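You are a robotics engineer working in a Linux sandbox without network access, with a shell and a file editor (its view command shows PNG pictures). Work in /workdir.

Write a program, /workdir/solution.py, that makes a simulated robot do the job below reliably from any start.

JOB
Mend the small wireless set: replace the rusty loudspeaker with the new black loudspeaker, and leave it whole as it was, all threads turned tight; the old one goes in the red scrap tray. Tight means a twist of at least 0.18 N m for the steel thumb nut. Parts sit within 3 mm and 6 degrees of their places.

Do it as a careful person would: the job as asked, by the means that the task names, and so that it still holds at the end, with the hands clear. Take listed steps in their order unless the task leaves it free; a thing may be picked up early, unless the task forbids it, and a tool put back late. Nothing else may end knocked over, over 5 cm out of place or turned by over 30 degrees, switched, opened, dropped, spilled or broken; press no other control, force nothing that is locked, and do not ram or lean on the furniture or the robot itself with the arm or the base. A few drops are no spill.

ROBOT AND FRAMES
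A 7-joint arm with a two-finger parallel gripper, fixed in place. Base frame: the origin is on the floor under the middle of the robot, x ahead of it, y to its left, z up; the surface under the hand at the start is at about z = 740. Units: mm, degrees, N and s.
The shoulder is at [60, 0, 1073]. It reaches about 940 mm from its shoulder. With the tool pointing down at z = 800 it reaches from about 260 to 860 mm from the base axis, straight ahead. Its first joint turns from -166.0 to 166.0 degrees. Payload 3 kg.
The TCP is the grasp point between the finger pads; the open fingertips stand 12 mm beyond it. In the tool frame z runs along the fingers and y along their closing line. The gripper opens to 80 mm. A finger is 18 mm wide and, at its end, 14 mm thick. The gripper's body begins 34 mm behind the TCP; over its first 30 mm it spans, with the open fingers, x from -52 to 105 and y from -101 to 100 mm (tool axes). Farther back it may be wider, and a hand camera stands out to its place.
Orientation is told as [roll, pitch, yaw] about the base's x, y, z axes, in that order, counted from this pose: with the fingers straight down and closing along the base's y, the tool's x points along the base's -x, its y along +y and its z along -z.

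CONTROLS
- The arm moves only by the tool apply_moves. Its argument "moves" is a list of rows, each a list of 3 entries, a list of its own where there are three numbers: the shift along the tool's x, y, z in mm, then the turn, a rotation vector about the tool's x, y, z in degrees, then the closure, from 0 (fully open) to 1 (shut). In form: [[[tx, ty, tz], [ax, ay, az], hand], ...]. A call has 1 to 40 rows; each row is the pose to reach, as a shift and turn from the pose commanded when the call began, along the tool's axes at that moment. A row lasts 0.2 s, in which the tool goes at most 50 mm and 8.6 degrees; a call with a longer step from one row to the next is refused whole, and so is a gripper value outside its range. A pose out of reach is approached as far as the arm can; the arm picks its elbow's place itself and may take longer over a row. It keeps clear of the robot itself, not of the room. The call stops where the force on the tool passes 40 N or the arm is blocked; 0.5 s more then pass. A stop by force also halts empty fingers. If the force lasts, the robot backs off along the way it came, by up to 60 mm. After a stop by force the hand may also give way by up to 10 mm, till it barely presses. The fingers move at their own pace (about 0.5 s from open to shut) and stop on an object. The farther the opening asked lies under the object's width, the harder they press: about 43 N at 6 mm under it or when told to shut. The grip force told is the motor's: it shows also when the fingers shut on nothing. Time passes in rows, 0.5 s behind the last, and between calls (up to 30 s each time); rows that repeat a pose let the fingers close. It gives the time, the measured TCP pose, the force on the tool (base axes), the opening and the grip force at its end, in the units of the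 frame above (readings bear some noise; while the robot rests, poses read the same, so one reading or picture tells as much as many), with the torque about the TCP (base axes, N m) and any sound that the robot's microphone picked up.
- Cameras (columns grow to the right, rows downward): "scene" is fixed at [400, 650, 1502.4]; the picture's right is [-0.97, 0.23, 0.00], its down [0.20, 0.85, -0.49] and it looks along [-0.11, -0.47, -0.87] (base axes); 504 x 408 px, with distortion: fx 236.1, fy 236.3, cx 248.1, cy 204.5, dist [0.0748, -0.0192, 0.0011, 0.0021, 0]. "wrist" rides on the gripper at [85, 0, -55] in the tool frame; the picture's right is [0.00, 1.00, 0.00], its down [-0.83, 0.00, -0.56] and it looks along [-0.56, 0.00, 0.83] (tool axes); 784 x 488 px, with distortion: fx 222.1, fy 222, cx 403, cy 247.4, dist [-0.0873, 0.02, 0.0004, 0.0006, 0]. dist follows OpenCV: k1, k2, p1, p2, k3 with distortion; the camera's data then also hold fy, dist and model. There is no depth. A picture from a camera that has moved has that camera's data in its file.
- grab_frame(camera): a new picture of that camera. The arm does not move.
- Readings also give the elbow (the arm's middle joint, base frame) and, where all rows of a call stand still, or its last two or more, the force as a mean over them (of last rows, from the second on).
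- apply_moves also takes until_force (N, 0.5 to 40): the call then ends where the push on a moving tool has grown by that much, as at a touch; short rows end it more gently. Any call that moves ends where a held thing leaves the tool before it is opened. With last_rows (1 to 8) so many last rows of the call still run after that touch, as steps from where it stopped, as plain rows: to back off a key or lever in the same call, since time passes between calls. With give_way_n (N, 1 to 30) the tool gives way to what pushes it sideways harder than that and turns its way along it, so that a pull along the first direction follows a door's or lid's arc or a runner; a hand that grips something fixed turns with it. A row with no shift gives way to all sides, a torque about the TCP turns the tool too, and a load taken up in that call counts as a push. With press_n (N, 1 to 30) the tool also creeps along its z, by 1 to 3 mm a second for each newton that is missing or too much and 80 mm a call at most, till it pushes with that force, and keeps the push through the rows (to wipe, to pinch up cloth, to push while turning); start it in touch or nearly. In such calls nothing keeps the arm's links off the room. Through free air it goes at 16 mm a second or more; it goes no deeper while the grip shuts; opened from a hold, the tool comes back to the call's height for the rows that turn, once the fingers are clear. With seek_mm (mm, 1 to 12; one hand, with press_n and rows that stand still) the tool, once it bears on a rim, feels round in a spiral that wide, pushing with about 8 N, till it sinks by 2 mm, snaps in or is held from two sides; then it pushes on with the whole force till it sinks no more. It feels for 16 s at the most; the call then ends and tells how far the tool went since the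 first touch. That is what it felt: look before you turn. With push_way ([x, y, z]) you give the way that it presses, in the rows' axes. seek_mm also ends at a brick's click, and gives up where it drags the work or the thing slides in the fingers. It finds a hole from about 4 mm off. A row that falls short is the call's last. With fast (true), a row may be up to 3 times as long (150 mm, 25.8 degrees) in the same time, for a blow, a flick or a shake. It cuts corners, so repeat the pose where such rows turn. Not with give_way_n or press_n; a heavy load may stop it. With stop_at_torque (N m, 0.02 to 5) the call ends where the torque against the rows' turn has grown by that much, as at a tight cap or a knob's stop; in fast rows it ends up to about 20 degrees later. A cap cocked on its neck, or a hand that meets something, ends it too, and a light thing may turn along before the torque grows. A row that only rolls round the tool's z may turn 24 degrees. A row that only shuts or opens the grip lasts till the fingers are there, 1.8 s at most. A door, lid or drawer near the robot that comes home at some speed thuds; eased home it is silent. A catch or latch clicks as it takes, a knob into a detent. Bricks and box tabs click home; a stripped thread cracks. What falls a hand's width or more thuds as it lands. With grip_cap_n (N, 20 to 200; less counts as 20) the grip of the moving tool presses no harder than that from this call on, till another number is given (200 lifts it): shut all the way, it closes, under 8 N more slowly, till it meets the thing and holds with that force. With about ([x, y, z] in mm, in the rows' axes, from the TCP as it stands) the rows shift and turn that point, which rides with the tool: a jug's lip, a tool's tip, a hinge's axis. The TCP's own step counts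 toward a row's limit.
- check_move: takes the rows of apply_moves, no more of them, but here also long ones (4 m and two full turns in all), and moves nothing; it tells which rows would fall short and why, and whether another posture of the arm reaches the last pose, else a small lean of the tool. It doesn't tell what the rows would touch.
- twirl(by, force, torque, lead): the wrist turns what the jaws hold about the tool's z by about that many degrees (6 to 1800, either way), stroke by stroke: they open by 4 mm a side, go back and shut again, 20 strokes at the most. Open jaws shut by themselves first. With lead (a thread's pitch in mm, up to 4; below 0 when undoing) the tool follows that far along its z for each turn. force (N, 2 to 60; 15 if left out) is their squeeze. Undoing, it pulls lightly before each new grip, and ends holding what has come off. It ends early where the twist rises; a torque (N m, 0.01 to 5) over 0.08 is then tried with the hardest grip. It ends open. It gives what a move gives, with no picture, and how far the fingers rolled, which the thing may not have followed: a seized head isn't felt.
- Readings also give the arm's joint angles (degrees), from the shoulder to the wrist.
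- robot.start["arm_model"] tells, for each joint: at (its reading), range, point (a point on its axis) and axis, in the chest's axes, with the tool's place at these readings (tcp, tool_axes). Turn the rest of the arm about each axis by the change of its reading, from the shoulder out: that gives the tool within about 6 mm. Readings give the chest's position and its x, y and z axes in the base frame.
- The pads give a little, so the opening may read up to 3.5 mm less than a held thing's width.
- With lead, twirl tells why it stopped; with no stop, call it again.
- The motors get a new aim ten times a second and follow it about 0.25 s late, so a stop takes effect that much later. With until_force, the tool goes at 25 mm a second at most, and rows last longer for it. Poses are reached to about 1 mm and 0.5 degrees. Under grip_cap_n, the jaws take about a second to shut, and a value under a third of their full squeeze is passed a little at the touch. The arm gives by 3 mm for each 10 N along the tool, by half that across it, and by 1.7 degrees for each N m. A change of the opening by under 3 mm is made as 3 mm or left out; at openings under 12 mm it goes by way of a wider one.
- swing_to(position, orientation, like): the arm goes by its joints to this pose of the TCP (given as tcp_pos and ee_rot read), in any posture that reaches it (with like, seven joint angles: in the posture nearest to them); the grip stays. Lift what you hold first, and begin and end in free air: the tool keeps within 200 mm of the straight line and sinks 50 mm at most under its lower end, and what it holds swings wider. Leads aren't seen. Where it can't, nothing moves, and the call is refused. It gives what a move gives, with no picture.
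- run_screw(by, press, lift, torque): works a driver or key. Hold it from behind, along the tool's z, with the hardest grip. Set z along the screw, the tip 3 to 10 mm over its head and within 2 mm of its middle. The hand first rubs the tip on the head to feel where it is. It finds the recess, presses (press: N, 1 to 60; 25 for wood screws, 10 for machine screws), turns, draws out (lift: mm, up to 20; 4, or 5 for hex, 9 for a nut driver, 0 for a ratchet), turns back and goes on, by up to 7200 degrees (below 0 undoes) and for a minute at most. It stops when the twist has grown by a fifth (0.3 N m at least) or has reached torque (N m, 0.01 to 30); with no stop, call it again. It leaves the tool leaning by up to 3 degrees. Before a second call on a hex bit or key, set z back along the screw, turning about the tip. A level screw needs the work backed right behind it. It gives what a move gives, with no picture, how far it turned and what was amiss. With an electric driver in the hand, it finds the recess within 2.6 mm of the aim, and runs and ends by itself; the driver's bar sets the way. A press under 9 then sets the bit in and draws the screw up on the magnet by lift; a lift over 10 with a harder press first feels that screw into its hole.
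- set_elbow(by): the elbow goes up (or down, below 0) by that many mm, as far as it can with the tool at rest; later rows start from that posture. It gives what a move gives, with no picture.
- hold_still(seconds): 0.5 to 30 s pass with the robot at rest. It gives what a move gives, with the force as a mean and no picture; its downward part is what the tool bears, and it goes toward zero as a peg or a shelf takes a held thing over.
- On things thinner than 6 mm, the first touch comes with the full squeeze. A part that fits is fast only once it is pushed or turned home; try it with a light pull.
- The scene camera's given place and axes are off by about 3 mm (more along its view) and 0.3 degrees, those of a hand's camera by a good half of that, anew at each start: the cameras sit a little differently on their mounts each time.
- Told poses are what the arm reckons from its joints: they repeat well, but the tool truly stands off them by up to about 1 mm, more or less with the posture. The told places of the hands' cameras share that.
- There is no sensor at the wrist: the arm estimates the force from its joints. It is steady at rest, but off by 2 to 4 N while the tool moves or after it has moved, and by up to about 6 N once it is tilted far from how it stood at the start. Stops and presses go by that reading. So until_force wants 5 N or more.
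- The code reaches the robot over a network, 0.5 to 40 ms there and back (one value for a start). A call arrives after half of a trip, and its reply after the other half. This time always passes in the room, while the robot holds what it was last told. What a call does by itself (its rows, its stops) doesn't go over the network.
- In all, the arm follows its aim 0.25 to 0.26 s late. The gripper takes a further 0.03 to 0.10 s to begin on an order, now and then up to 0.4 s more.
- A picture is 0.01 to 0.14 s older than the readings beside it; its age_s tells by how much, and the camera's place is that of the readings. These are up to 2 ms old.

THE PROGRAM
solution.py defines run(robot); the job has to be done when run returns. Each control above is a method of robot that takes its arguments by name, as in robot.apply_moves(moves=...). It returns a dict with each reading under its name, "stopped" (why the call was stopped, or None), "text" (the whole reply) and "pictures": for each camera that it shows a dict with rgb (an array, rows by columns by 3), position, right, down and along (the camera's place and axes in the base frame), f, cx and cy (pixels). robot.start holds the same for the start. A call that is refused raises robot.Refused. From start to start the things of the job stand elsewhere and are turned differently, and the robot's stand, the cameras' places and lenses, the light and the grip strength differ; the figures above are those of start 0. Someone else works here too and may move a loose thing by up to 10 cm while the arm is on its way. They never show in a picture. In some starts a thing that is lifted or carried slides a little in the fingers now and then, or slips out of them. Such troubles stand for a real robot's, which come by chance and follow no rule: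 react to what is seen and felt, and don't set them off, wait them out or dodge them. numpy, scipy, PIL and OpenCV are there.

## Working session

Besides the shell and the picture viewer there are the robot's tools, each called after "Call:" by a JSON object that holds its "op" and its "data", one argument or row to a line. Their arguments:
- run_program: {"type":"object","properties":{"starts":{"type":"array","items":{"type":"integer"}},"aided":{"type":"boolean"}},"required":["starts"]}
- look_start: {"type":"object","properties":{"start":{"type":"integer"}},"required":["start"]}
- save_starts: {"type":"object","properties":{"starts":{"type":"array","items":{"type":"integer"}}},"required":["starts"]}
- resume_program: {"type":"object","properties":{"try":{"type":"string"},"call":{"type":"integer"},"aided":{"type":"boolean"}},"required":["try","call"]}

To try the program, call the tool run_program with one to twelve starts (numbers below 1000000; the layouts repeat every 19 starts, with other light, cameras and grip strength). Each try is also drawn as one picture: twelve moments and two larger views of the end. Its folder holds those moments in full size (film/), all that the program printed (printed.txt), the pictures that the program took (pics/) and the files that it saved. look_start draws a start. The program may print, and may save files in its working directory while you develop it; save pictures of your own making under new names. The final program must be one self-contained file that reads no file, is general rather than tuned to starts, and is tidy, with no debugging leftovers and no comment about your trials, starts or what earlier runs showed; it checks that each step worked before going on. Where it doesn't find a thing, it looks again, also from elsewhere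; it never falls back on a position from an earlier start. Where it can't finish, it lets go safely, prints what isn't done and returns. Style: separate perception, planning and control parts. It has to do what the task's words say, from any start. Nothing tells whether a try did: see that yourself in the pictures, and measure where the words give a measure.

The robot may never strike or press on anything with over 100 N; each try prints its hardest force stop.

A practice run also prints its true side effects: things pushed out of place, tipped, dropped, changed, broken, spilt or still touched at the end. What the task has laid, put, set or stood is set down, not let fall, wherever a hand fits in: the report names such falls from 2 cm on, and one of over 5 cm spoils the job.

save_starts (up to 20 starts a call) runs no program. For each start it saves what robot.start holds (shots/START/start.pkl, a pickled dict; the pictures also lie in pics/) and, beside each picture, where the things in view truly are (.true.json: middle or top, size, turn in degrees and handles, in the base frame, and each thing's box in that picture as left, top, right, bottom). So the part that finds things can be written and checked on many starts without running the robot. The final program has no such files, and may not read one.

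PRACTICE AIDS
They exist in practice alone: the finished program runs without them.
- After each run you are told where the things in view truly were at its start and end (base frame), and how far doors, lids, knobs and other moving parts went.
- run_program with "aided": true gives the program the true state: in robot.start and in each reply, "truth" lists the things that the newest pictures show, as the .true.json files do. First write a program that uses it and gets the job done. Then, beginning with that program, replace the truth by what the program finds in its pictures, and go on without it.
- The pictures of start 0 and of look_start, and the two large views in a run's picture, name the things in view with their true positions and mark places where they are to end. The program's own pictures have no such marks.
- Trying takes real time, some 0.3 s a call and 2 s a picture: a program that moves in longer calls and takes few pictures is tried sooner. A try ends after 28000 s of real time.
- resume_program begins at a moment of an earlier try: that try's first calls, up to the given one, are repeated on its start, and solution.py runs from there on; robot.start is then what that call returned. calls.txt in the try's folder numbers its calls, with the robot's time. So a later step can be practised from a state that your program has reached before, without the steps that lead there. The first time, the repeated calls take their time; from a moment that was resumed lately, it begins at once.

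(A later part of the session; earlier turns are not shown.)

```bash
cd /workdir && cat src/b_shapes.py
```

```text
# =============================================================================
# Shapes: the parts of the set and the hand
# =============================================================================

TABLE = 740.0                # height of the bench top
STUD_U = 72.0                # the two studs stand at +-STUD_U along the cabinet
THREAD = 6.0                 # a nut comes off after rising this far, one mm a turn
SLOT_PITCH = 15.0            # of the slots in the back cover
STUD_TOP, RIM_TOP, TRAY_FLOOR = 116.0, 101.0, 4.0      # these and the seats are heights over the table
SEATS = {"speaker": 10.0, "clamp": 14.0, "shelf": 62.0, "cover": 96.0, "nut": 100.0}


class Shape:
    """A thing's solids, the edges that show in a picture and spots of known colour.

    The origin is in the middle of its foot.  `inside` tells whether the inside of
    an outline is brighter (+1) or darker (-1) than the outside; 0 is unknown.
    """

    def __init__(self, name, symmetry=360.0, tilts=(0,)):
        self.name = name
        self.tilts = tilts              # the attitudes in which it can come to rest
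        self.symmetry = symmetry        # turn after which it looks the same; 0 if round
        self.solids = []
        self.edges = np.empty((0, 10))  # point, tangent, way to the brighter side, spacing
        self.flanks = []                # side outlines of round bodies: foot, top, radius
        self.spots = []                 # colour name, point

    def line(self, start, end, inside=0, spacing=4.0):
        start, end = np.array(start, float), np.array(end, float)
        length = np.linalg.norm(end - start)
        count = max(1, round(length / spacing))
        tangent = (end - start) / length
        rows = [np.r_[start + (end - start) * (k + 0.5) / count, tangent,
                      inside * np.cross(UP, tangent), length / count] for k in range(count)]
        self.edges = np.vstack([self.edges, rows])

    def ring(self, radius, z, at=(0, 0), inside=0, arc=(0, 360)):
        sweep = arc[1] - arc[0]
        count = max(2, round(np.clip(radius * 2.5, 20, 80) * sweep / 360))
        angles = arc[0] + sweep * (np.arange(count) + 0.5) / count
        rows = [np.r_[radius * direction(a) + (*at, z), direction(a + 90), -inside * direction(a),
                      radius * np.radians(sweep) / count] for a in angles]
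        self.edges = np.vstack([self.edges, rows])

    def rectangle(self, half_x, half_y, z, at=(0, 0), inside=0, margin=1.5, spacing=4.0):
        """The four sides, ending `margin` short of the corners."""
        corners = np.array([(half_x, -half_y, z), (half_x, half_y, z),
                            (-half_x, half_y, z), (-half_x, -half_y, z)]) + (*at, 0)
        for start, end in zip(corners, np.roll(corners, -1, axis=0)):
            inset = unit(end - start) * margin
            self.line(start + inset, end - inset, inside, spacing)

    def cylinder(self, radius, foot, top, at=(0, 0), flanks=True):
        self.solids.append(Solid.round((radius, foot), (radius, top), at=at))
        if flanks:
            self.flanks.append((np.array([*at, foot]), np.array([*at, top]), radius))

    def paint(self, colour, points):
        self.spots += [(colour, np.array(point, float)) for point in points]

    def outline(self, eye):
        """The edge rows that the thing itself does not hide from the eye."""
        rows = [self.edges]
        for foot, top, radius in self.flanks:
            length = np.linalg.norm(top - foot)
            axis = (top - foot) / length
            toward = (eye - foot) - axis * ((eye - foot) @ axis)
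            share = radius / np.linalg.norm(toward)
            if share < 0.8:
                toward = unit(toward)
                count = max(2, round(length / 2.5))
                for side in (-1, 1):
                    out = share * toward + side * np.sqrt(1 - share ** 2) * np.cross(axis, toward)
                    rows.append([np.r_[foot + axis * along + radius * out, axis, 0, 0, 0, length / count]
                                 for along in np.linspace(1, length - 1, count)])
        rows = np.vstack(rows)
        return rows[~self.hides(eye, rows[:, :3], -0.3)]

    def hides(self, eye, points, grow):
        hidden = np.zeros(len(points), bool)
        for solid in self.solids:
            hidden |= solid.hides(eye, points, grow)
        return hidden

    def distance(self, points):
        return np.min([solid.distance(points) for solid in self.solids], axis=0)

    @cached_property
    def corners(self):
        return np.vstack([solid.corners for solid in self.solids])

    @cached_property
    def cloud(self):
        """Points that fill the solids, for collision tests."""
        points = [self.corners]
        for solid in self.solids:
            axes = [np.linspace(low, high, max(3, int((high - low) / 8) + 2))
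                    for low, high in zip(solid.corners.min(axis=0), solid.corners.max(axis=0))]
            lattice = np.stack(np.meshgrid(*axes), axis=-1).reshape(-1, 3)
            points.append(lattice[np.abs(solid.distance(lattice) + 4) < 4.1])
        return np.vstack(points)

    @cached_property
    def extent(self):
        return float(np.linalg.norm(self.corners, axis=1).max())

    def resting(self, tilt):
        """The pose in which it lies on a level surface at height 0, tipped by `tilt`."""
        pose = frame(pitch=tilt)
        return raised(pose, -carry(pose, self.corners)[:, 2].min())


def around(radius, z, count=8):
    return [radius * direction(360 * k / count) + UP * z for k in range(count)]


def grid(xs, ys, z):
    return [(x, y, z) for x in xs for y in ys]


def cabinet_shape(closed):
    """The cabinet; the inner edge of its rim shows clearly only while the cover is off."""
    shape = Shape("cabinet", symmetry=180)
    outer_u, outer_v, corner, inner_u, inner_v = 124.5, 89.5, 18.5, 115.0, 80.0
    shape.rectangle(outer_u, outer_v, RIM_TOP, margin=corner, spacing=5)
    if not closed:
        shape.rectangle(inner_u, inner_v, RIM_TOP, margin=4, spacing=5)
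    for side in (-1, 1):
        shape.solids += [Solid.box((side * inner_u, side * outer_u), (-inner_v, inner_v), (0, RIM_TOP)),
                         Solid.box((-inner_u, inner_u), (side * inner_v, side * outer_v), (0, RIM_TOP))]
        shape.cylinder(3.0, 10, STUD_TOP, at=(side * STUD_U, 0), flanks=False)
    for angle in (0, 90, 180, 270):
        sign = np.sign(direction(angle + 45)[:2])
        shape.ring(corner, RIM_TOP, at=sign * (outer_u - corner, outer_v - corner), arc=(angle, angle + 90))
        shape.solids.append(Solid.box(sign[0] * np.array([104, 115]), sign[1] * np.array([69, 80]), (10, 96)))
    return shape


def cover_shape():
    shape = Shape("cover", symmetry=180)
    shape.solids.append(Solid.box((-113.5, 113.5), (-78.5, 78.5), (0, 4)))
    shape.cylinder(11.0, 4, 23, flanks=False)
    for u in np.arange(-6, 7) * SLOT_PITCH:
        for v in (-48, 48):
            shape.rectangle(2.5, 18, 4, at=(u, v), inside=-1, margin=1.5, spacing=8)
    return shape


def nut_shape():
    shape = Shape("nut", symmetry=0, tilts=(0, 48, 90, 180))
    shape.cylinder(13.0, 6, 15)
    shape.cylinder(7.5, 0, 6, flanks=False)
    for radius, z in ((13.0, 15), (13.0, 6), (7.5, 0), (3.2, 0), (3.2, 15)):
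        shape.ring(radius, z)
    shape.paint("grey", around(8, 15) + around(5.5, 0))
    return shape


def clamp_shape():
    shape = Shape("clamp", symmetry=0, tilts=(0, 104))
    shape.cylinder(19.0, 0, 4, flanks=False)
    shape.cylinder(8.0, 4, 48)
    for radius, z in ((19.0, 4), (19.0, 0), (8.0, 48), (3.5, 0), (3.5, 48)):
        shape.ring(radius, z)
    shape.paint("grey", around(14, 4) + around(14, 0) + around(6, 48, 4) + around(8, 20, 6) + around(8, 36, 6))
    return shape


def shelf_shape():
    """The plate with its handle, the battery pack, the module and two spacers."""
    shape = Shape("shelf")
    plate = 5.6
    shape.solids += [Solid.box((-92, 92), (-64, 64), (0, plate)),
                     Solid.box((-28, 28), (-5, 5), (plate, 30)),
                     Solid.box((-40, 40), (-63, -23), (plate, 24)),
                     Solid.box((-33, 33), (24, 61), (plate, 22))]
    shape.rectangle(92, 63.9, plate)
    for side in (-1, 1):
        at = (side * STUD_U, 0)
        shape.cylinder(8.5, plate, 33.9, at=at)
        shape.ring(8.5, 33.9, at=at)
        shape.ring(8.5, plate, at=at, inside=-1)
        shape.ring(3.8, 33.9, at=at, inside=-1)
    shape.paint("blue", grid((-28, -14, 0, 14, 28), (-52, -34), 24))
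    shape.paint("red", grid((-22, -11, 0, 11, 22), (34, 51), 22))
    return shape


def speaker_shape(colour):
    shape = Shape("speaker", symmetry=0)
    shape.cylinder(60.0, 0, 4, flanks=False)
    shape.solids.append(Solid.round((50, 4), (22, 30)))
    shape.cylinder(26.0, 30, 48, flanks=False)
    shape.ring(60.0, 4)
    shape.ring(26.0, 48)
    shape.ring(18.0, 48, inside=1)
    shape.paint(colour, around(56, 4, 12) + around(22, 48))
    return shape


def tray_shape():
    shape = Shape("tray", symmetry=90)
    for side in (-1, 1):
        shape.solids += [Solid.box((side * 75, side * 78), (-75, 75), (0, 28.5)),
                         Solid.box((-75, 75), (side * 75, side * 78), (0, 28.5))]
    for z in (0, 28.5):
        shape.rectangle(78, 78, z, margin=14)
    shape.paint("red", grid((-66, -33, 0, 33, 66), (-66, 66), TRAY_FLOOR) + grid((-66, 66), (-33, 0, 33), TRAY_FLOOR))
    return shape


@lru_cache(maxsize=None)
def hand_shape(width, sweep=0.0):
    """The hand in the tool frame with the fingers `width` apart, and the room they cross in shutting by `sweep`."""
    shape = Shape("hand")
    fingertip = ((9, 0, 14.5, 12), (9, 0, 14.5, -6))
    finger = ((9, 3, 15, -6), (12, 10, 26.5, -24), (12, 0, 26.5, -34))
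    palm = ((16, 95, -33.6), (18.3, 99, -37), (19.5, 103, -44), (31.6, 103, -100))
    for side in (-1, 1):
        for levels in (fingertip, finger):
            shape.solids.append(Solid([(x, side * (width / 2 + y), z) for half, inner, outer, z in levels
                                       for x in (-half, half) for y in (inner - sweep / 2, outer)]))
    shape.solids += [Solid([(i * x, j * y, z) for x, y, z in palm for i in (-1, 1) for j in (-1, 1)]),
                     Solid.box((-52, -20), (-17, 17), (-83, -44))]
    return shape


def camera_shape():
    """The hand camera and the wrist in the tool frame; neither shows in the camera's pictures."""
    shape = Shape("camera")
    shape.solids += [Solid([(x, y, z) for x, z in ((90, -47), (70, -60), (107, -70), (89, -82)) for y in (-17, 17)]),
                     Solid([(x, y, z) for x, z in ((20, -92), (20, -106), (80, -62), (80, -76)) for y in (-7, 7)]),
                     Solid.round((48, -100), (50, -150)),
                     Solid.round((50, -150), (80, -180), (80, -280))]
    return shape


CABINET, CLOSED_CABINET = cabinet_shape(closed=False), cabinet_shape(closed=True)
COVER, NUT, CLAMP, SHELF = cover_shape(), nut_shape(), clamp_shape(), shelf_shape()
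OLD_SPEAKER, NEW_SPEAKER = speaker_shape("rust"), speaker_shape("grey")
TRAY, CAMERA = tray_shape(), camera_shape()


# =============================================================================
# The scene: what is where
# =============================================================================

class Trouble(Exception):
    """A step has not worked."""


class Dropped(Trouble):
    """The held part has left the fingers."""


class Part:
    """A loose thing.  `seat` is its proper pose in the cabinet's frame."""

    def __init__(self, name, shape, pose, seat=None):
        self.name, self.shape, self.pose, self.seat = name, shape, pose, seat
        self.kind = shape.name
        self.seated = seat is not None
        self.astray = False       # it was let go or has fallen, and may lie in any way
        self.in_hand = None       # its pose in the tool frame while it is held
        self.grip = None          # how it was last taken

    @property
    def toppled(self):
        return len(self.shape.tilts) > 1 and tilt_of(self.pose) > 20


class Scene:
    def __init__(self):
        self.parts = []
        self.cabinet = self.cover = self.tray = self.bench = None

    @property
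    def held(self):
        return next((part for part in self.parts if part.in_hand is not None), None)

    def add(self, name, shape, pose):
        self.parts.append(Part(name, shape, pose))
        return self.parts[-1]

    def add_seated(self, name, shape, along=0.0):
        seat = frame((along, 0, SEATS[shape.name]))
        self.parts.append(Part(name, shape, self.cabinet.pose @ seat, seat))
        return self.parts[-1]

    def seat_of(self, part):
        return self.cabinet.pose @ part.seat

    def place_cabinet(self, pose):
        """Set the cabinet's pose; what sits in it goes along."""
        self.cabinet.pose = frame((*pose[:2, 3], TABLE), yaw_of(pose))
        for part in self.parts:
            if part.seated:
                part.pose = self.seat_of(part)

    def over_cabinet(self, pose):
        return bool(np.all(np.abs(carry(inverse(self.cabinet.pose), pose[:3, 3])[:2]) < (124, 89)))

    def in_tray(self, speaker):
        offset = carry(inverse(self.tray.pose), speaker.pose[:3, 3])
        return np.abs(offset[:2]).max() < 19 and offset[2] < TRAY_FLOOR + 5 and tilt_of(speaker.pose) < 6

    def things(self, *skipped):
        """(shape, pose) of all that lies about."""
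        return [(part.shape, part.pose) for part in self.parts if part not in skipped and part.in_hand is None]
```

```bash
cd /workdir && cat src/d_planning.py
```

```text
# =============================================================================
# Planning
# =============================================================================

class Kinematics:
    """Joint angles for tool poses, with the elbow as nearly straight up as can be."""

    LEAST_BEND, EASY_BEND = 42.0, 60.0      # of the elbow; a stretched arm feels and moves less well
    FREE = [0, 1, 3, 4, 5, 6]

    def __init__(self, start):
        model = start["arm_model"]
        self.points = np.array(model["point"]) + start["chest position"]
        self.axes = unit(np.array(model["axis"]))
        self.at, self.limits = np.array(model["at"]), np.array(model["range"])
        self.tool = tool_frame(start["tcp_pos"], *start["ee_rot"][::-1])
        self.foot = self.points[0] * (1, 1, 0)

    def polar(self, position):
        """Distance and bearing from the first joint's axis."""
        offset = (position - self.foot)[:2]
        return float(np.linalg.norm(offset)), heading(offset)

    def place(self, radius, bearing, height):
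        return self.foot + radius * direction(bearing) + UP * height

    def twist(self, tool, near=None):
        """The tool's turn against the arm's plane, which is roughly the last joint's angle."""
        near = self.limits[6].mean() if near is None else near
        return near + wrap(self.polar(tool[:3, 3])[1] - tool_angles(tool)[0] - near)

    def _chain(self, joints):
        turn, shift, points, axes = np.eye(3), np.zeros(3), [], []
        for point, axis, angle in zip(self.points, self.axes, np.radians(joints - self.at)):
            points.append(turn @ point + shift)
            axes.append(turn @ axis)
            turn = turn @ cv2.Rodrigues(axis * angle)[0]
            shift = points[-1] - turn @ point
        return turn @ self.tool[:3, :3], turn @ self.tool[:3, 3] + shift, np.array(points), np.array(axes)

    def posture(self, tool, spare=7.0):
        """The joint angles that reach the pose with some room to spare at their limits, or None."""
        middle, half_range = self.limits.mean(axis=1), np.ptp(self.limits, axis=1) / 2
        for swivel in (0, -20, 20, -40, 40):
            joints = self._solve(tool, swivel)
            if joints is None:
                return None
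            joints = middle + wrap(joints - middle)
            if np.all(np.abs(joints - middle) < half_range - spare):
                return joints
        return None

    def _solve(self, tool, swivel):
        joints = np.array([self.polar(tool[:3, 3])[1], 25, swivel, 90, 0, 65, self.twist(tool)], float)
        for _ in range(25):
            turn, position, points, axes = self._chain(joints)
            error = np.r_[tool[:3, 3] - position, 300 * cv2.Rodrigues(tool[:3, :3] @ turn.T)[0].ravel()]
            if np.linalg.norm(error) < 0.3:
                return joints if joints[3] > self.LEAST_BEND else None
            slopes = np.c_[np.cross(axes, position - points), 300 * axes][self.FREE]
            step = np.degrees(np.linalg.solve(slopes @ slopes.T + 20 * np.eye(6), slopes @ error))
            joints[self.FREE] += step * min(1, 25 / np.abs(step).max())
        return None

    def strain(self, tool):
        """How awkward the pose is for the arm; infinite if it is out of reach."""
        joints = self.posture(tool)
        if joints is None:
            return np.inf
        return 0.6 * max(self.EASY_BEND - joints[3], 0) + 0.15 * abs(joints[2])

    def drawn_in(self, tool):
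        """The pose, brought toward the robot as far as needed to be in easy reach."""
        inward = -direction(self.polar(tool[:3, 3])[1])
        for distance in range(0, 400, 10):
            joints = self._solve(shifted(tool, inward * distance), 0)
            if joints is not None and joints[3] > self.LEAST_BEND + 6:
                return shifted(tool, inward * distance)
        raise Trouble("a pose is out of reach")


class Grip:
    """How a kind of part is held: TCP height over its foot, finger opening, width when shut (None if unknown)."""

    def __init__(self, height, opening, width):
        self.height, self.opening, self.width = height, opening, width
        self.hand = hand_shape(opening, opening - (width or 16))


GRIPS = {"nut": Grip(14.5, 44, 25.0), "cover": Grip(19.0, 44, 21.0), "shelf": Grip(22.0, 20, 9.5),
         "clamp": Grip(45.0, 28, 14.5), "speaker": Grip(49.0, 72, 51.0)}
TWIST = Grip(22.0, 44, 25.0)                        # for a nut under load: the fingertips stay clear of the cover
GRABS = {"nut": Grip(8.0, 44, None), "clamp": Grip(20.0, 74, None)}     # for a part that lies any way round
CLAMP_PITCH, CLAMP_ROLL, CLAMP_BITE = 24.0, 13.5, 10.5
SPEAKER_YAWS = (60, 120, 240, 300)                  # tool yaws at which the hand fits into the cabinet
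BARRELS = {"nut": (6, 9, 15), "clamp": (20, 38, 48)}    # start, best place and end of what can be pinched, along the axis
LANDINGS = {"nut": (0, 8, 16, 24, 48, 60, 90, 98, 106), "clamp": (0, 10, 20, 30)}   # tilts from which it settles well


def clamp_grip(pose, yaw, roll=0.0):
    """The tool pose that holds the top of a clamp's tube and leans away from the stud above it.

    Returns the pose and the middle of the gripped length.
    """
    pivot = carry(pose, (0, 0, 48 - CLAMP_BITE / 2))
    in_tool = np.array([2.5, 0, 12]) + tool_frame((0, 0, 0), 0, CLAMP_PITCH)[2, :3] * CLAMP_BITE / 2
    tool = tool_frame((0, 0, 0), yaw, CLAMP_PITCH, roll)
    return shifted(tool, pivot - carry(tool, in_tool)), pivot


def lowest(shape, pose):
    return float(carry(pose, shape.corners)[:, 2].min())


def headroom(tool, shape, pose):
    """How far the hand stays over the surface on which the shape rests at `pose`."""
    return min(lowest(hand_shape(44), tool), lowest(CAMERA, tool) - 2) - lowest(shape, pose)


def leant(in_hand, angle):
    """The attitude of a held part when the hand leans by the angle from where it holds the part upright."""
    return leaning(inverse(in_hand), angle) @ in_hand


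class Grasp:
    """Where and how to shut the fingers on a part."""

    def __init__(self, tool, grip):
        self.tool, self.grip = tool, grip


class Placing:
    """Where to put the held part down, and in which attitude it gets there."""

    def __init__(self, spot, attitude):
        self.spot, self.attitude = spot, attitude
        self.upright = tilt_of(attitude) < 1

    def tool(self, part):
        """The tool's pose when the part first touches."""
        pose = self.spot @ self.attitude
        return raised(pose, self.spot[2, 3] - lowest(part.shape, pose)) @ inverse(part.in_hand)


class Planner:
    """Chooses grasps and places.  Its methods return None where there is no way."""

    def __init__(self, scene, kinematics):
        self.scene, self.kinematics = scene, kinematics

    def clearance(self, tool, grip, *skipped):
        """The room between the hand and everything else but the table.

        Unknown things may well be flat, so they never leave less than the least room that a grasp needs.
        """
        def room(points):
            points = carry(inverse(tool), points)
            points = points[(np.abs(points[:, :2]).max(axis=1) < 140) & (np.abs(points[:, 2] + 130) < 175)]
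            return min(shape.distance(points).min(initial=30.0) for shape in (grip.hand, CAMERA))

        rooms = [room(carry(pose, shape.cloud)) for shape, pose in self.scene.things(*skipped)
                 if gap(pose, tool) < shape.extent + 150 + 250 * np.hypot(*tool[:2, 2])]
        return min([max(room(self.scene.bench.clutter), 1.5), *rooms])

    def choose(self, options, grip, now, skipped=(), least=1.0, strain=100.0):
        """The best choice among (penalty, tool poses, choice) options with the `least` room and no more `strain`."""
        kinematics = self.kinematics
        best, cheapest = None, np.inf
        for penalty, tools, choice in sorted(options, key=lambda option: option[0]):
            if penalty >= cheapest:
                break
            twists = np.array([kinematics.twist(tool) for tool in (now, *tools)])
            cost = penalty + 0.1 * np.maximum(np.abs(twists[1:] + 45) - 110, 0).sum() + 0.02 * np.abs(np.diff(twists)).sum()
            if cost >= cheapest:
                continue
            room = min(self.clearance(tool, grip, *skipped) for tool in tools)
            cost += 20 - min(room, 20)
            if room >= least and cost < cheapest:
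                worst = max(kinematics.strain(raised(tool, lift)) for tool in tools for lift in (0, 90))
                if worst <= strain and cost + worst < cheapest:
                    best, cheapest = choice, cost + worst
        return best

    def _choose_grasp(self, tools, grip, now, skipped, least=1.0):
        options = [(penalty, poses, Grasp(poses[0], grip)) for penalty, *poses in tools]
        return self.choose(options, grip, now, skipped, least)

    # ---- grasps: each helper gives (penalty, tool pose) pairs ---------------

    def _from_above(self, part):
        """The usual ways to hold a part."""
        if part.kind == "clamp":
            return [(0, clamp_grip(part.pose, yaw)[0]) for yaw in self._yaws()]
        if part.kind == "shelf":
            turns = [(0, 0), (0, 180)]
        elif part.kind == "cover":
            turns = [(0.5 * abs(off), side + off) for side in (90, 270) for off in (0, -20, 20, -45, 45)]
        else:
            turns = [(0, yaw - yaw_of(part.pose)) for yaw in self._yaws()]
        return [(penalty, part.pose @ tool_frame(UP * GRIPS[part.kind].height, turn)) for penalty, turn in turns]

    def _yaws(self):
        return yaw_of(self.scene.cabinet.pose) + np.arange(0, 360, 15)

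    def _into_cabinet(self, speaker_pose):
        position = carry(speaker_pose, UP * GRIPS["speaker"].height)
        return [(0, tool_frame(position, yaw_of(self.scene.cabinet.pose) + turn, 2.0)) for turn in SPEAKER_YAWS]

    def _pinches(self, part):
        """Holds across a small part's axis; best are those that let it be set down most nearly upright."""
        start, best, end = BARRELS[part.kind]
        barrel = np.arange(start + 0.25, end, 0.5)[:, None] * UP
        way, lying = heading(part.pose[:3, 2]), 10 < tilt_of(part.pose) < 170
        yaws, turns = ((way, way + 180), (0,)) if lying else (self._yaws()[:1], range(0, 360, 30))
        for yaw, pitch, across, along in product(yaws, range(-32, 57, 4), (-5, -2.5, 0, 2.5, 5), (1, 4, 6, 8, 9.5)):
            tool = tool_frame(carry(part.pose, UP * best), yaw, pitch) @ frame((-across, 0, -along))
            in_hand = inverse(tool) @ part.pose
            bite = 0.5 * np.all(np.abs(carry(in_hand, barrel)[:, ::2] - (0, 3)) < 9, axis=1).sum()
            if bite >= 4.5 and headroom(tool, part.shape, part.pose) > 1.0:
                attitude = self._righted(part.shape, in_hand, 2.0)
                if attitude is not None:
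                    penalty = tilt_of(attitude) + 3 * max(12 - bite, 0) + abs(across)
                    penalty += (0.05 if part.toppled else 0.4) * abs(pitch)
                    for turn in turns:
                        yield penalty, moved(tool, (0, 0, 0, 0, 0, turn), frame(part.pose[:3, 3]))

    def _grabs(self, part):
        """Holds by which a small part that lies awkwardly can be taken to a better place."""
        middle = carry(part.pose, UP * GRABS[part.kind].height)
        for yaw, pitch, offset in product(self._yaws(), range(-24, 49, 8), (0, -5, 5)):
            tool = tool_frame(middle + offset * direction(yaw), yaw, pitch) @ frame((0, 0, -4))
            lift = max(2 - headroom(tool, part.shape, part.pose), 0)
            if lift < 8:
                yield 0.3 * abs(pitch) + abs(offset) + lift, raised(tool, lift)

    @staticmethod
    def _righted(shape, in_hand, room):
        """The most nearly upright attitude in which the hand can set a part down without touching the bench."""
        axis = in_hand[:3, 2]
        side = 1 if axis[0] > 0 else -1         # the way the hand is pitched when the part is upright
        for tilt in LANDINGS.get(shape.name, (0,)):
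            for attitude in (leant(in_hand, -side * tilt), leant(in_hand, side * tilt)):
                tool = attitude @ inverse(in_hand)
                if tool[2, 2] < -0.4 and headroom(tool, shape, attitude) > room:
                    return attitude
        return None

    def grasp_on_seat(self, part, now):
        """The grasp for a part that sits in the cabinet."""
        scene, grip = self.scene, TWIST if part.kind == "nut" else GRIPS[part.kind]
        if part.kind == "nut":
            position = carry(part.pose, UP * grip.height)
            tools = [(0, tool_frame(position, self.kinematics.polar(position)[1] + 45))]
        elif part.kind == "clamp":
            outward = yaw_of(scene.cabinet.pose) + (0 if part.seat[0, 3] > 0 else 180)
            tools = [(2 * abs(swing - 125), clamp_grip(part.pose, outward - side * swing, side * CLAMP_ROLL)[0],
                      clamp_grip(raised(part.pose, 20), outward - side * swing)[0])
                     for side in (-1, 1) for swing in (125, 121, 129)]
        elif part.kind == "speaker":
            tools = self._into_cabinet(part.pose)
        else:
            tools = self._from_above(part)
        stack = [other for other in scene.parts if other.seated] + [scene.cabinet]
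        return self._choose_grasp(tools, grip, now, stack)

    def any_grasp(self, part, now):
        """A grasp by which to carry a part off, however it lies."""
        if part.seated:
            return self.grasp_on_seat(part, now)
        grip = GRIPS[part.kind]
        grasp = None if part.toppled else self._choose_grasp(self._from_above(part), grip, now, [part])
        if part.kind in GRABS:
            grasp = (grasp or self._choose_grasp(self._pinches(part), grip, now, [part], 0.5)
                     or self._choose_grasp(self._grabs(part), GRABS[part.kind], now, [part], 0.5))
        return grasp

    def grasp_for_fitting(self, part, now):
        """A grasp on a part on the bench that also suits its seat."""
        if part.toppled or self.scene.over_cabinet(part.pose):
            return None
        grip, seat = GRIPS[part.kind], self.scene.seat_of(part)
        if part.kind in GRABS:
            return self._choose_grasp(self._from_above(part), grip, now, [part])
        to_seat = seat @ inverse(part.pose)
        if part.kind == "speaker":
            tools = [(penalty, inverse(to_seat) @ tool) for penalty, tool in self._into_cabinet(seat)]
        else:
            tools = self._from_above(part)
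        tools = [(penalty, tool, to_seat @ tool) for penalty, tool in tools if self.clearance(tool, grip, part) > 1]
        return self._choose_grasp(tools, grip, now, [part], least=-2.0)

    # ---- places -------------------------------------------------------------

    def way_to_seat(self, part, now):
        """By how much the held part is to be turned on its seat, and how near to the seat the hand can bring it."""
        seat = self.scene.seat_of(part)
        small = part.kind in GRABS
        for height in range(0, 40 if small else 10, 2):
            options = [(0, [raised(turned(seat, turn), height) @ inverse(part.in_hand)], (turn, height))
                       for turn in (range(0, 360, 5) if small else (0,))]
            choice = self.choose(options, part.grip, now, least=1.0 if small else -2.0)
            if choice:
                return choice
        return None

    def place_in_tray(self, part, now):
        """Where the tray is far off, the hand leans outward to reach it."""
        tray = self.scene.tray.pose
        outward = self.kinematics.polar(tray[:3, 3])[1]
        held_yaw = tool_angles(inverse(part.in_hand))[0]
        ways = [(turn, 0, shift) for turn in range(0, 360, 15) for shift in (0, 8)]
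        ways += [way for lean in range(6, 37, 3) for way in ((0, -lean, 8), (180, lean, 8))]
        options = []
        for turn, lean, shift in ways:
            spot = frame(tray[:3, 3] + UP * TRAY_FLOOR - direction(outward) * shift, outward + turn - held_yaw)
            placing = Placing(spot, leant(part.in_hand, lean))
            options.append((abs(lean) + 0.3 * shift, [spot @ placing.attitude @ inverse(part.in_hand)], placing))
        return self.choose(options, part.grip, now)

    def parking_place(self, part, now, avoid=()):
        """A place on bare bench for the held part that leaves room for the larger parts still to come.

        A part that cannot be set upright yet is left with the hand turned sideways,
        where the wrist is freest to pitch for the next try.
        """
        scene, bench = self.scene, self.scene.bench
        attitude = self._righted(part.shape, part.in_hand, 0.5) if part.grip.width else None
        if attitude is None:
            attitude = shifted(part.pose, -part.pose[:3, 3])
        free = bench.bare.copy()
        for shape, pose in [*scene.things(), *avoid]:
            free &= ~bench.footprint(shape, pose, 15)
        if scene.cover.seated:
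            for shape in (COVER, SHELF):
                if shape.extent > part.shape.extent:
                    for pose in self._spots(shape, free)[:1]:
                        free &= ~bench.footprint(shape, pose, 10)
        spots = self._spots(part.shape, free, part.seat if part.kind == "clamp" else None, tilt_of(attitude) > 1)
        for (least, strain), spot in product(((12.0, 2.0), (4.0, 100.0)), spots):
            options = []
            for turn in range(0, 360, 180 if part.shape.symmetry else 15):
                placing = Placing(turned(spot, turn), attitude)
                tool = placing.tool(part)
                options.append((0 if placing.upright else 0.2 * abs(self.kinematics.twist(tool) + 90), [tool], placing))
            placing = self.choose(options, part.grip, now, least=least, strain=strain)
            if placing:
                return placing
        return None

    def _spots(self, shape, free, seat=None, roomy=False):
        """Poses within the free cells, the best first; the way from the seat is not to lead far over the cabinet."""
        bench = self.scene.bench

        def distances(cells):
            return cv2.distanceTransform(cells.astype(np.uint8), cv2.DIST_L2, 5) * bench.CELL

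        radius = np.linalg.norm((bench.points - self.kinematics.foot)[..., :2], axis=-1)
        to_cabinet = distances(~bench.footprint(CABINET, self.scene.cabinet.pose))
        small = shape.extent < 100
        cost = (0.1 if small else -0.01) * to_cabinet + 0.5 * np.maximum(130 - to_cabinet, 0)
        cost += 0.25 * small * np.maximum(165 - to_cabinet, 0)
        cost += 0.2 * np.maximum(np.abs(radius - 585) - 65, 0) + 60 * cv2.blur(bench.mat.astype(np.float32), (21, 21))
        if seat is not None:
            ways = unit(carry(inverse(self.scene.cabinet.pose @ seat), bench.points)[..., :2])
            cost += 0.5 * (((115, 80) - np.sign(ways) * seat[:2, 3]) / (np.abs(ways) + 1e-6)).min(axis=-1)
        room, wanted = distances(free), 110 if roomy else 45 if small else 25
        middle, size = len(bench.AXIS) // 2, int(shape.extent / bench.CELL) + 2
        window = slice(middle - size, middle + size + 1)
        spots = []
        for yaw in bench.facing + np.arange(0, 180, 15 if shape.symmetry else 180):
            margin = cv2.erode(room, bench.footprint(shape, frame(yaw=yaw))[window, window].astype(np.uint8))
            total = np.where((margin > 8) & (radius > 330) & (radius < 740),
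                             cost + 1.5 * np.maximum(wanted - margin, 0), np.inf)[::2, ::2]
            for index in np.argsort(total, axis=None)[:1200:6]:
                if np.isfinite(total.flat[index]):
                    spots.append((total.flat[index], *bench.points[::2, ::2].reshape(-1, 3)[index], yaw))
        return [frame(spot[1:4], spot[4]) for spot in sorted(spots)[:300]]
```

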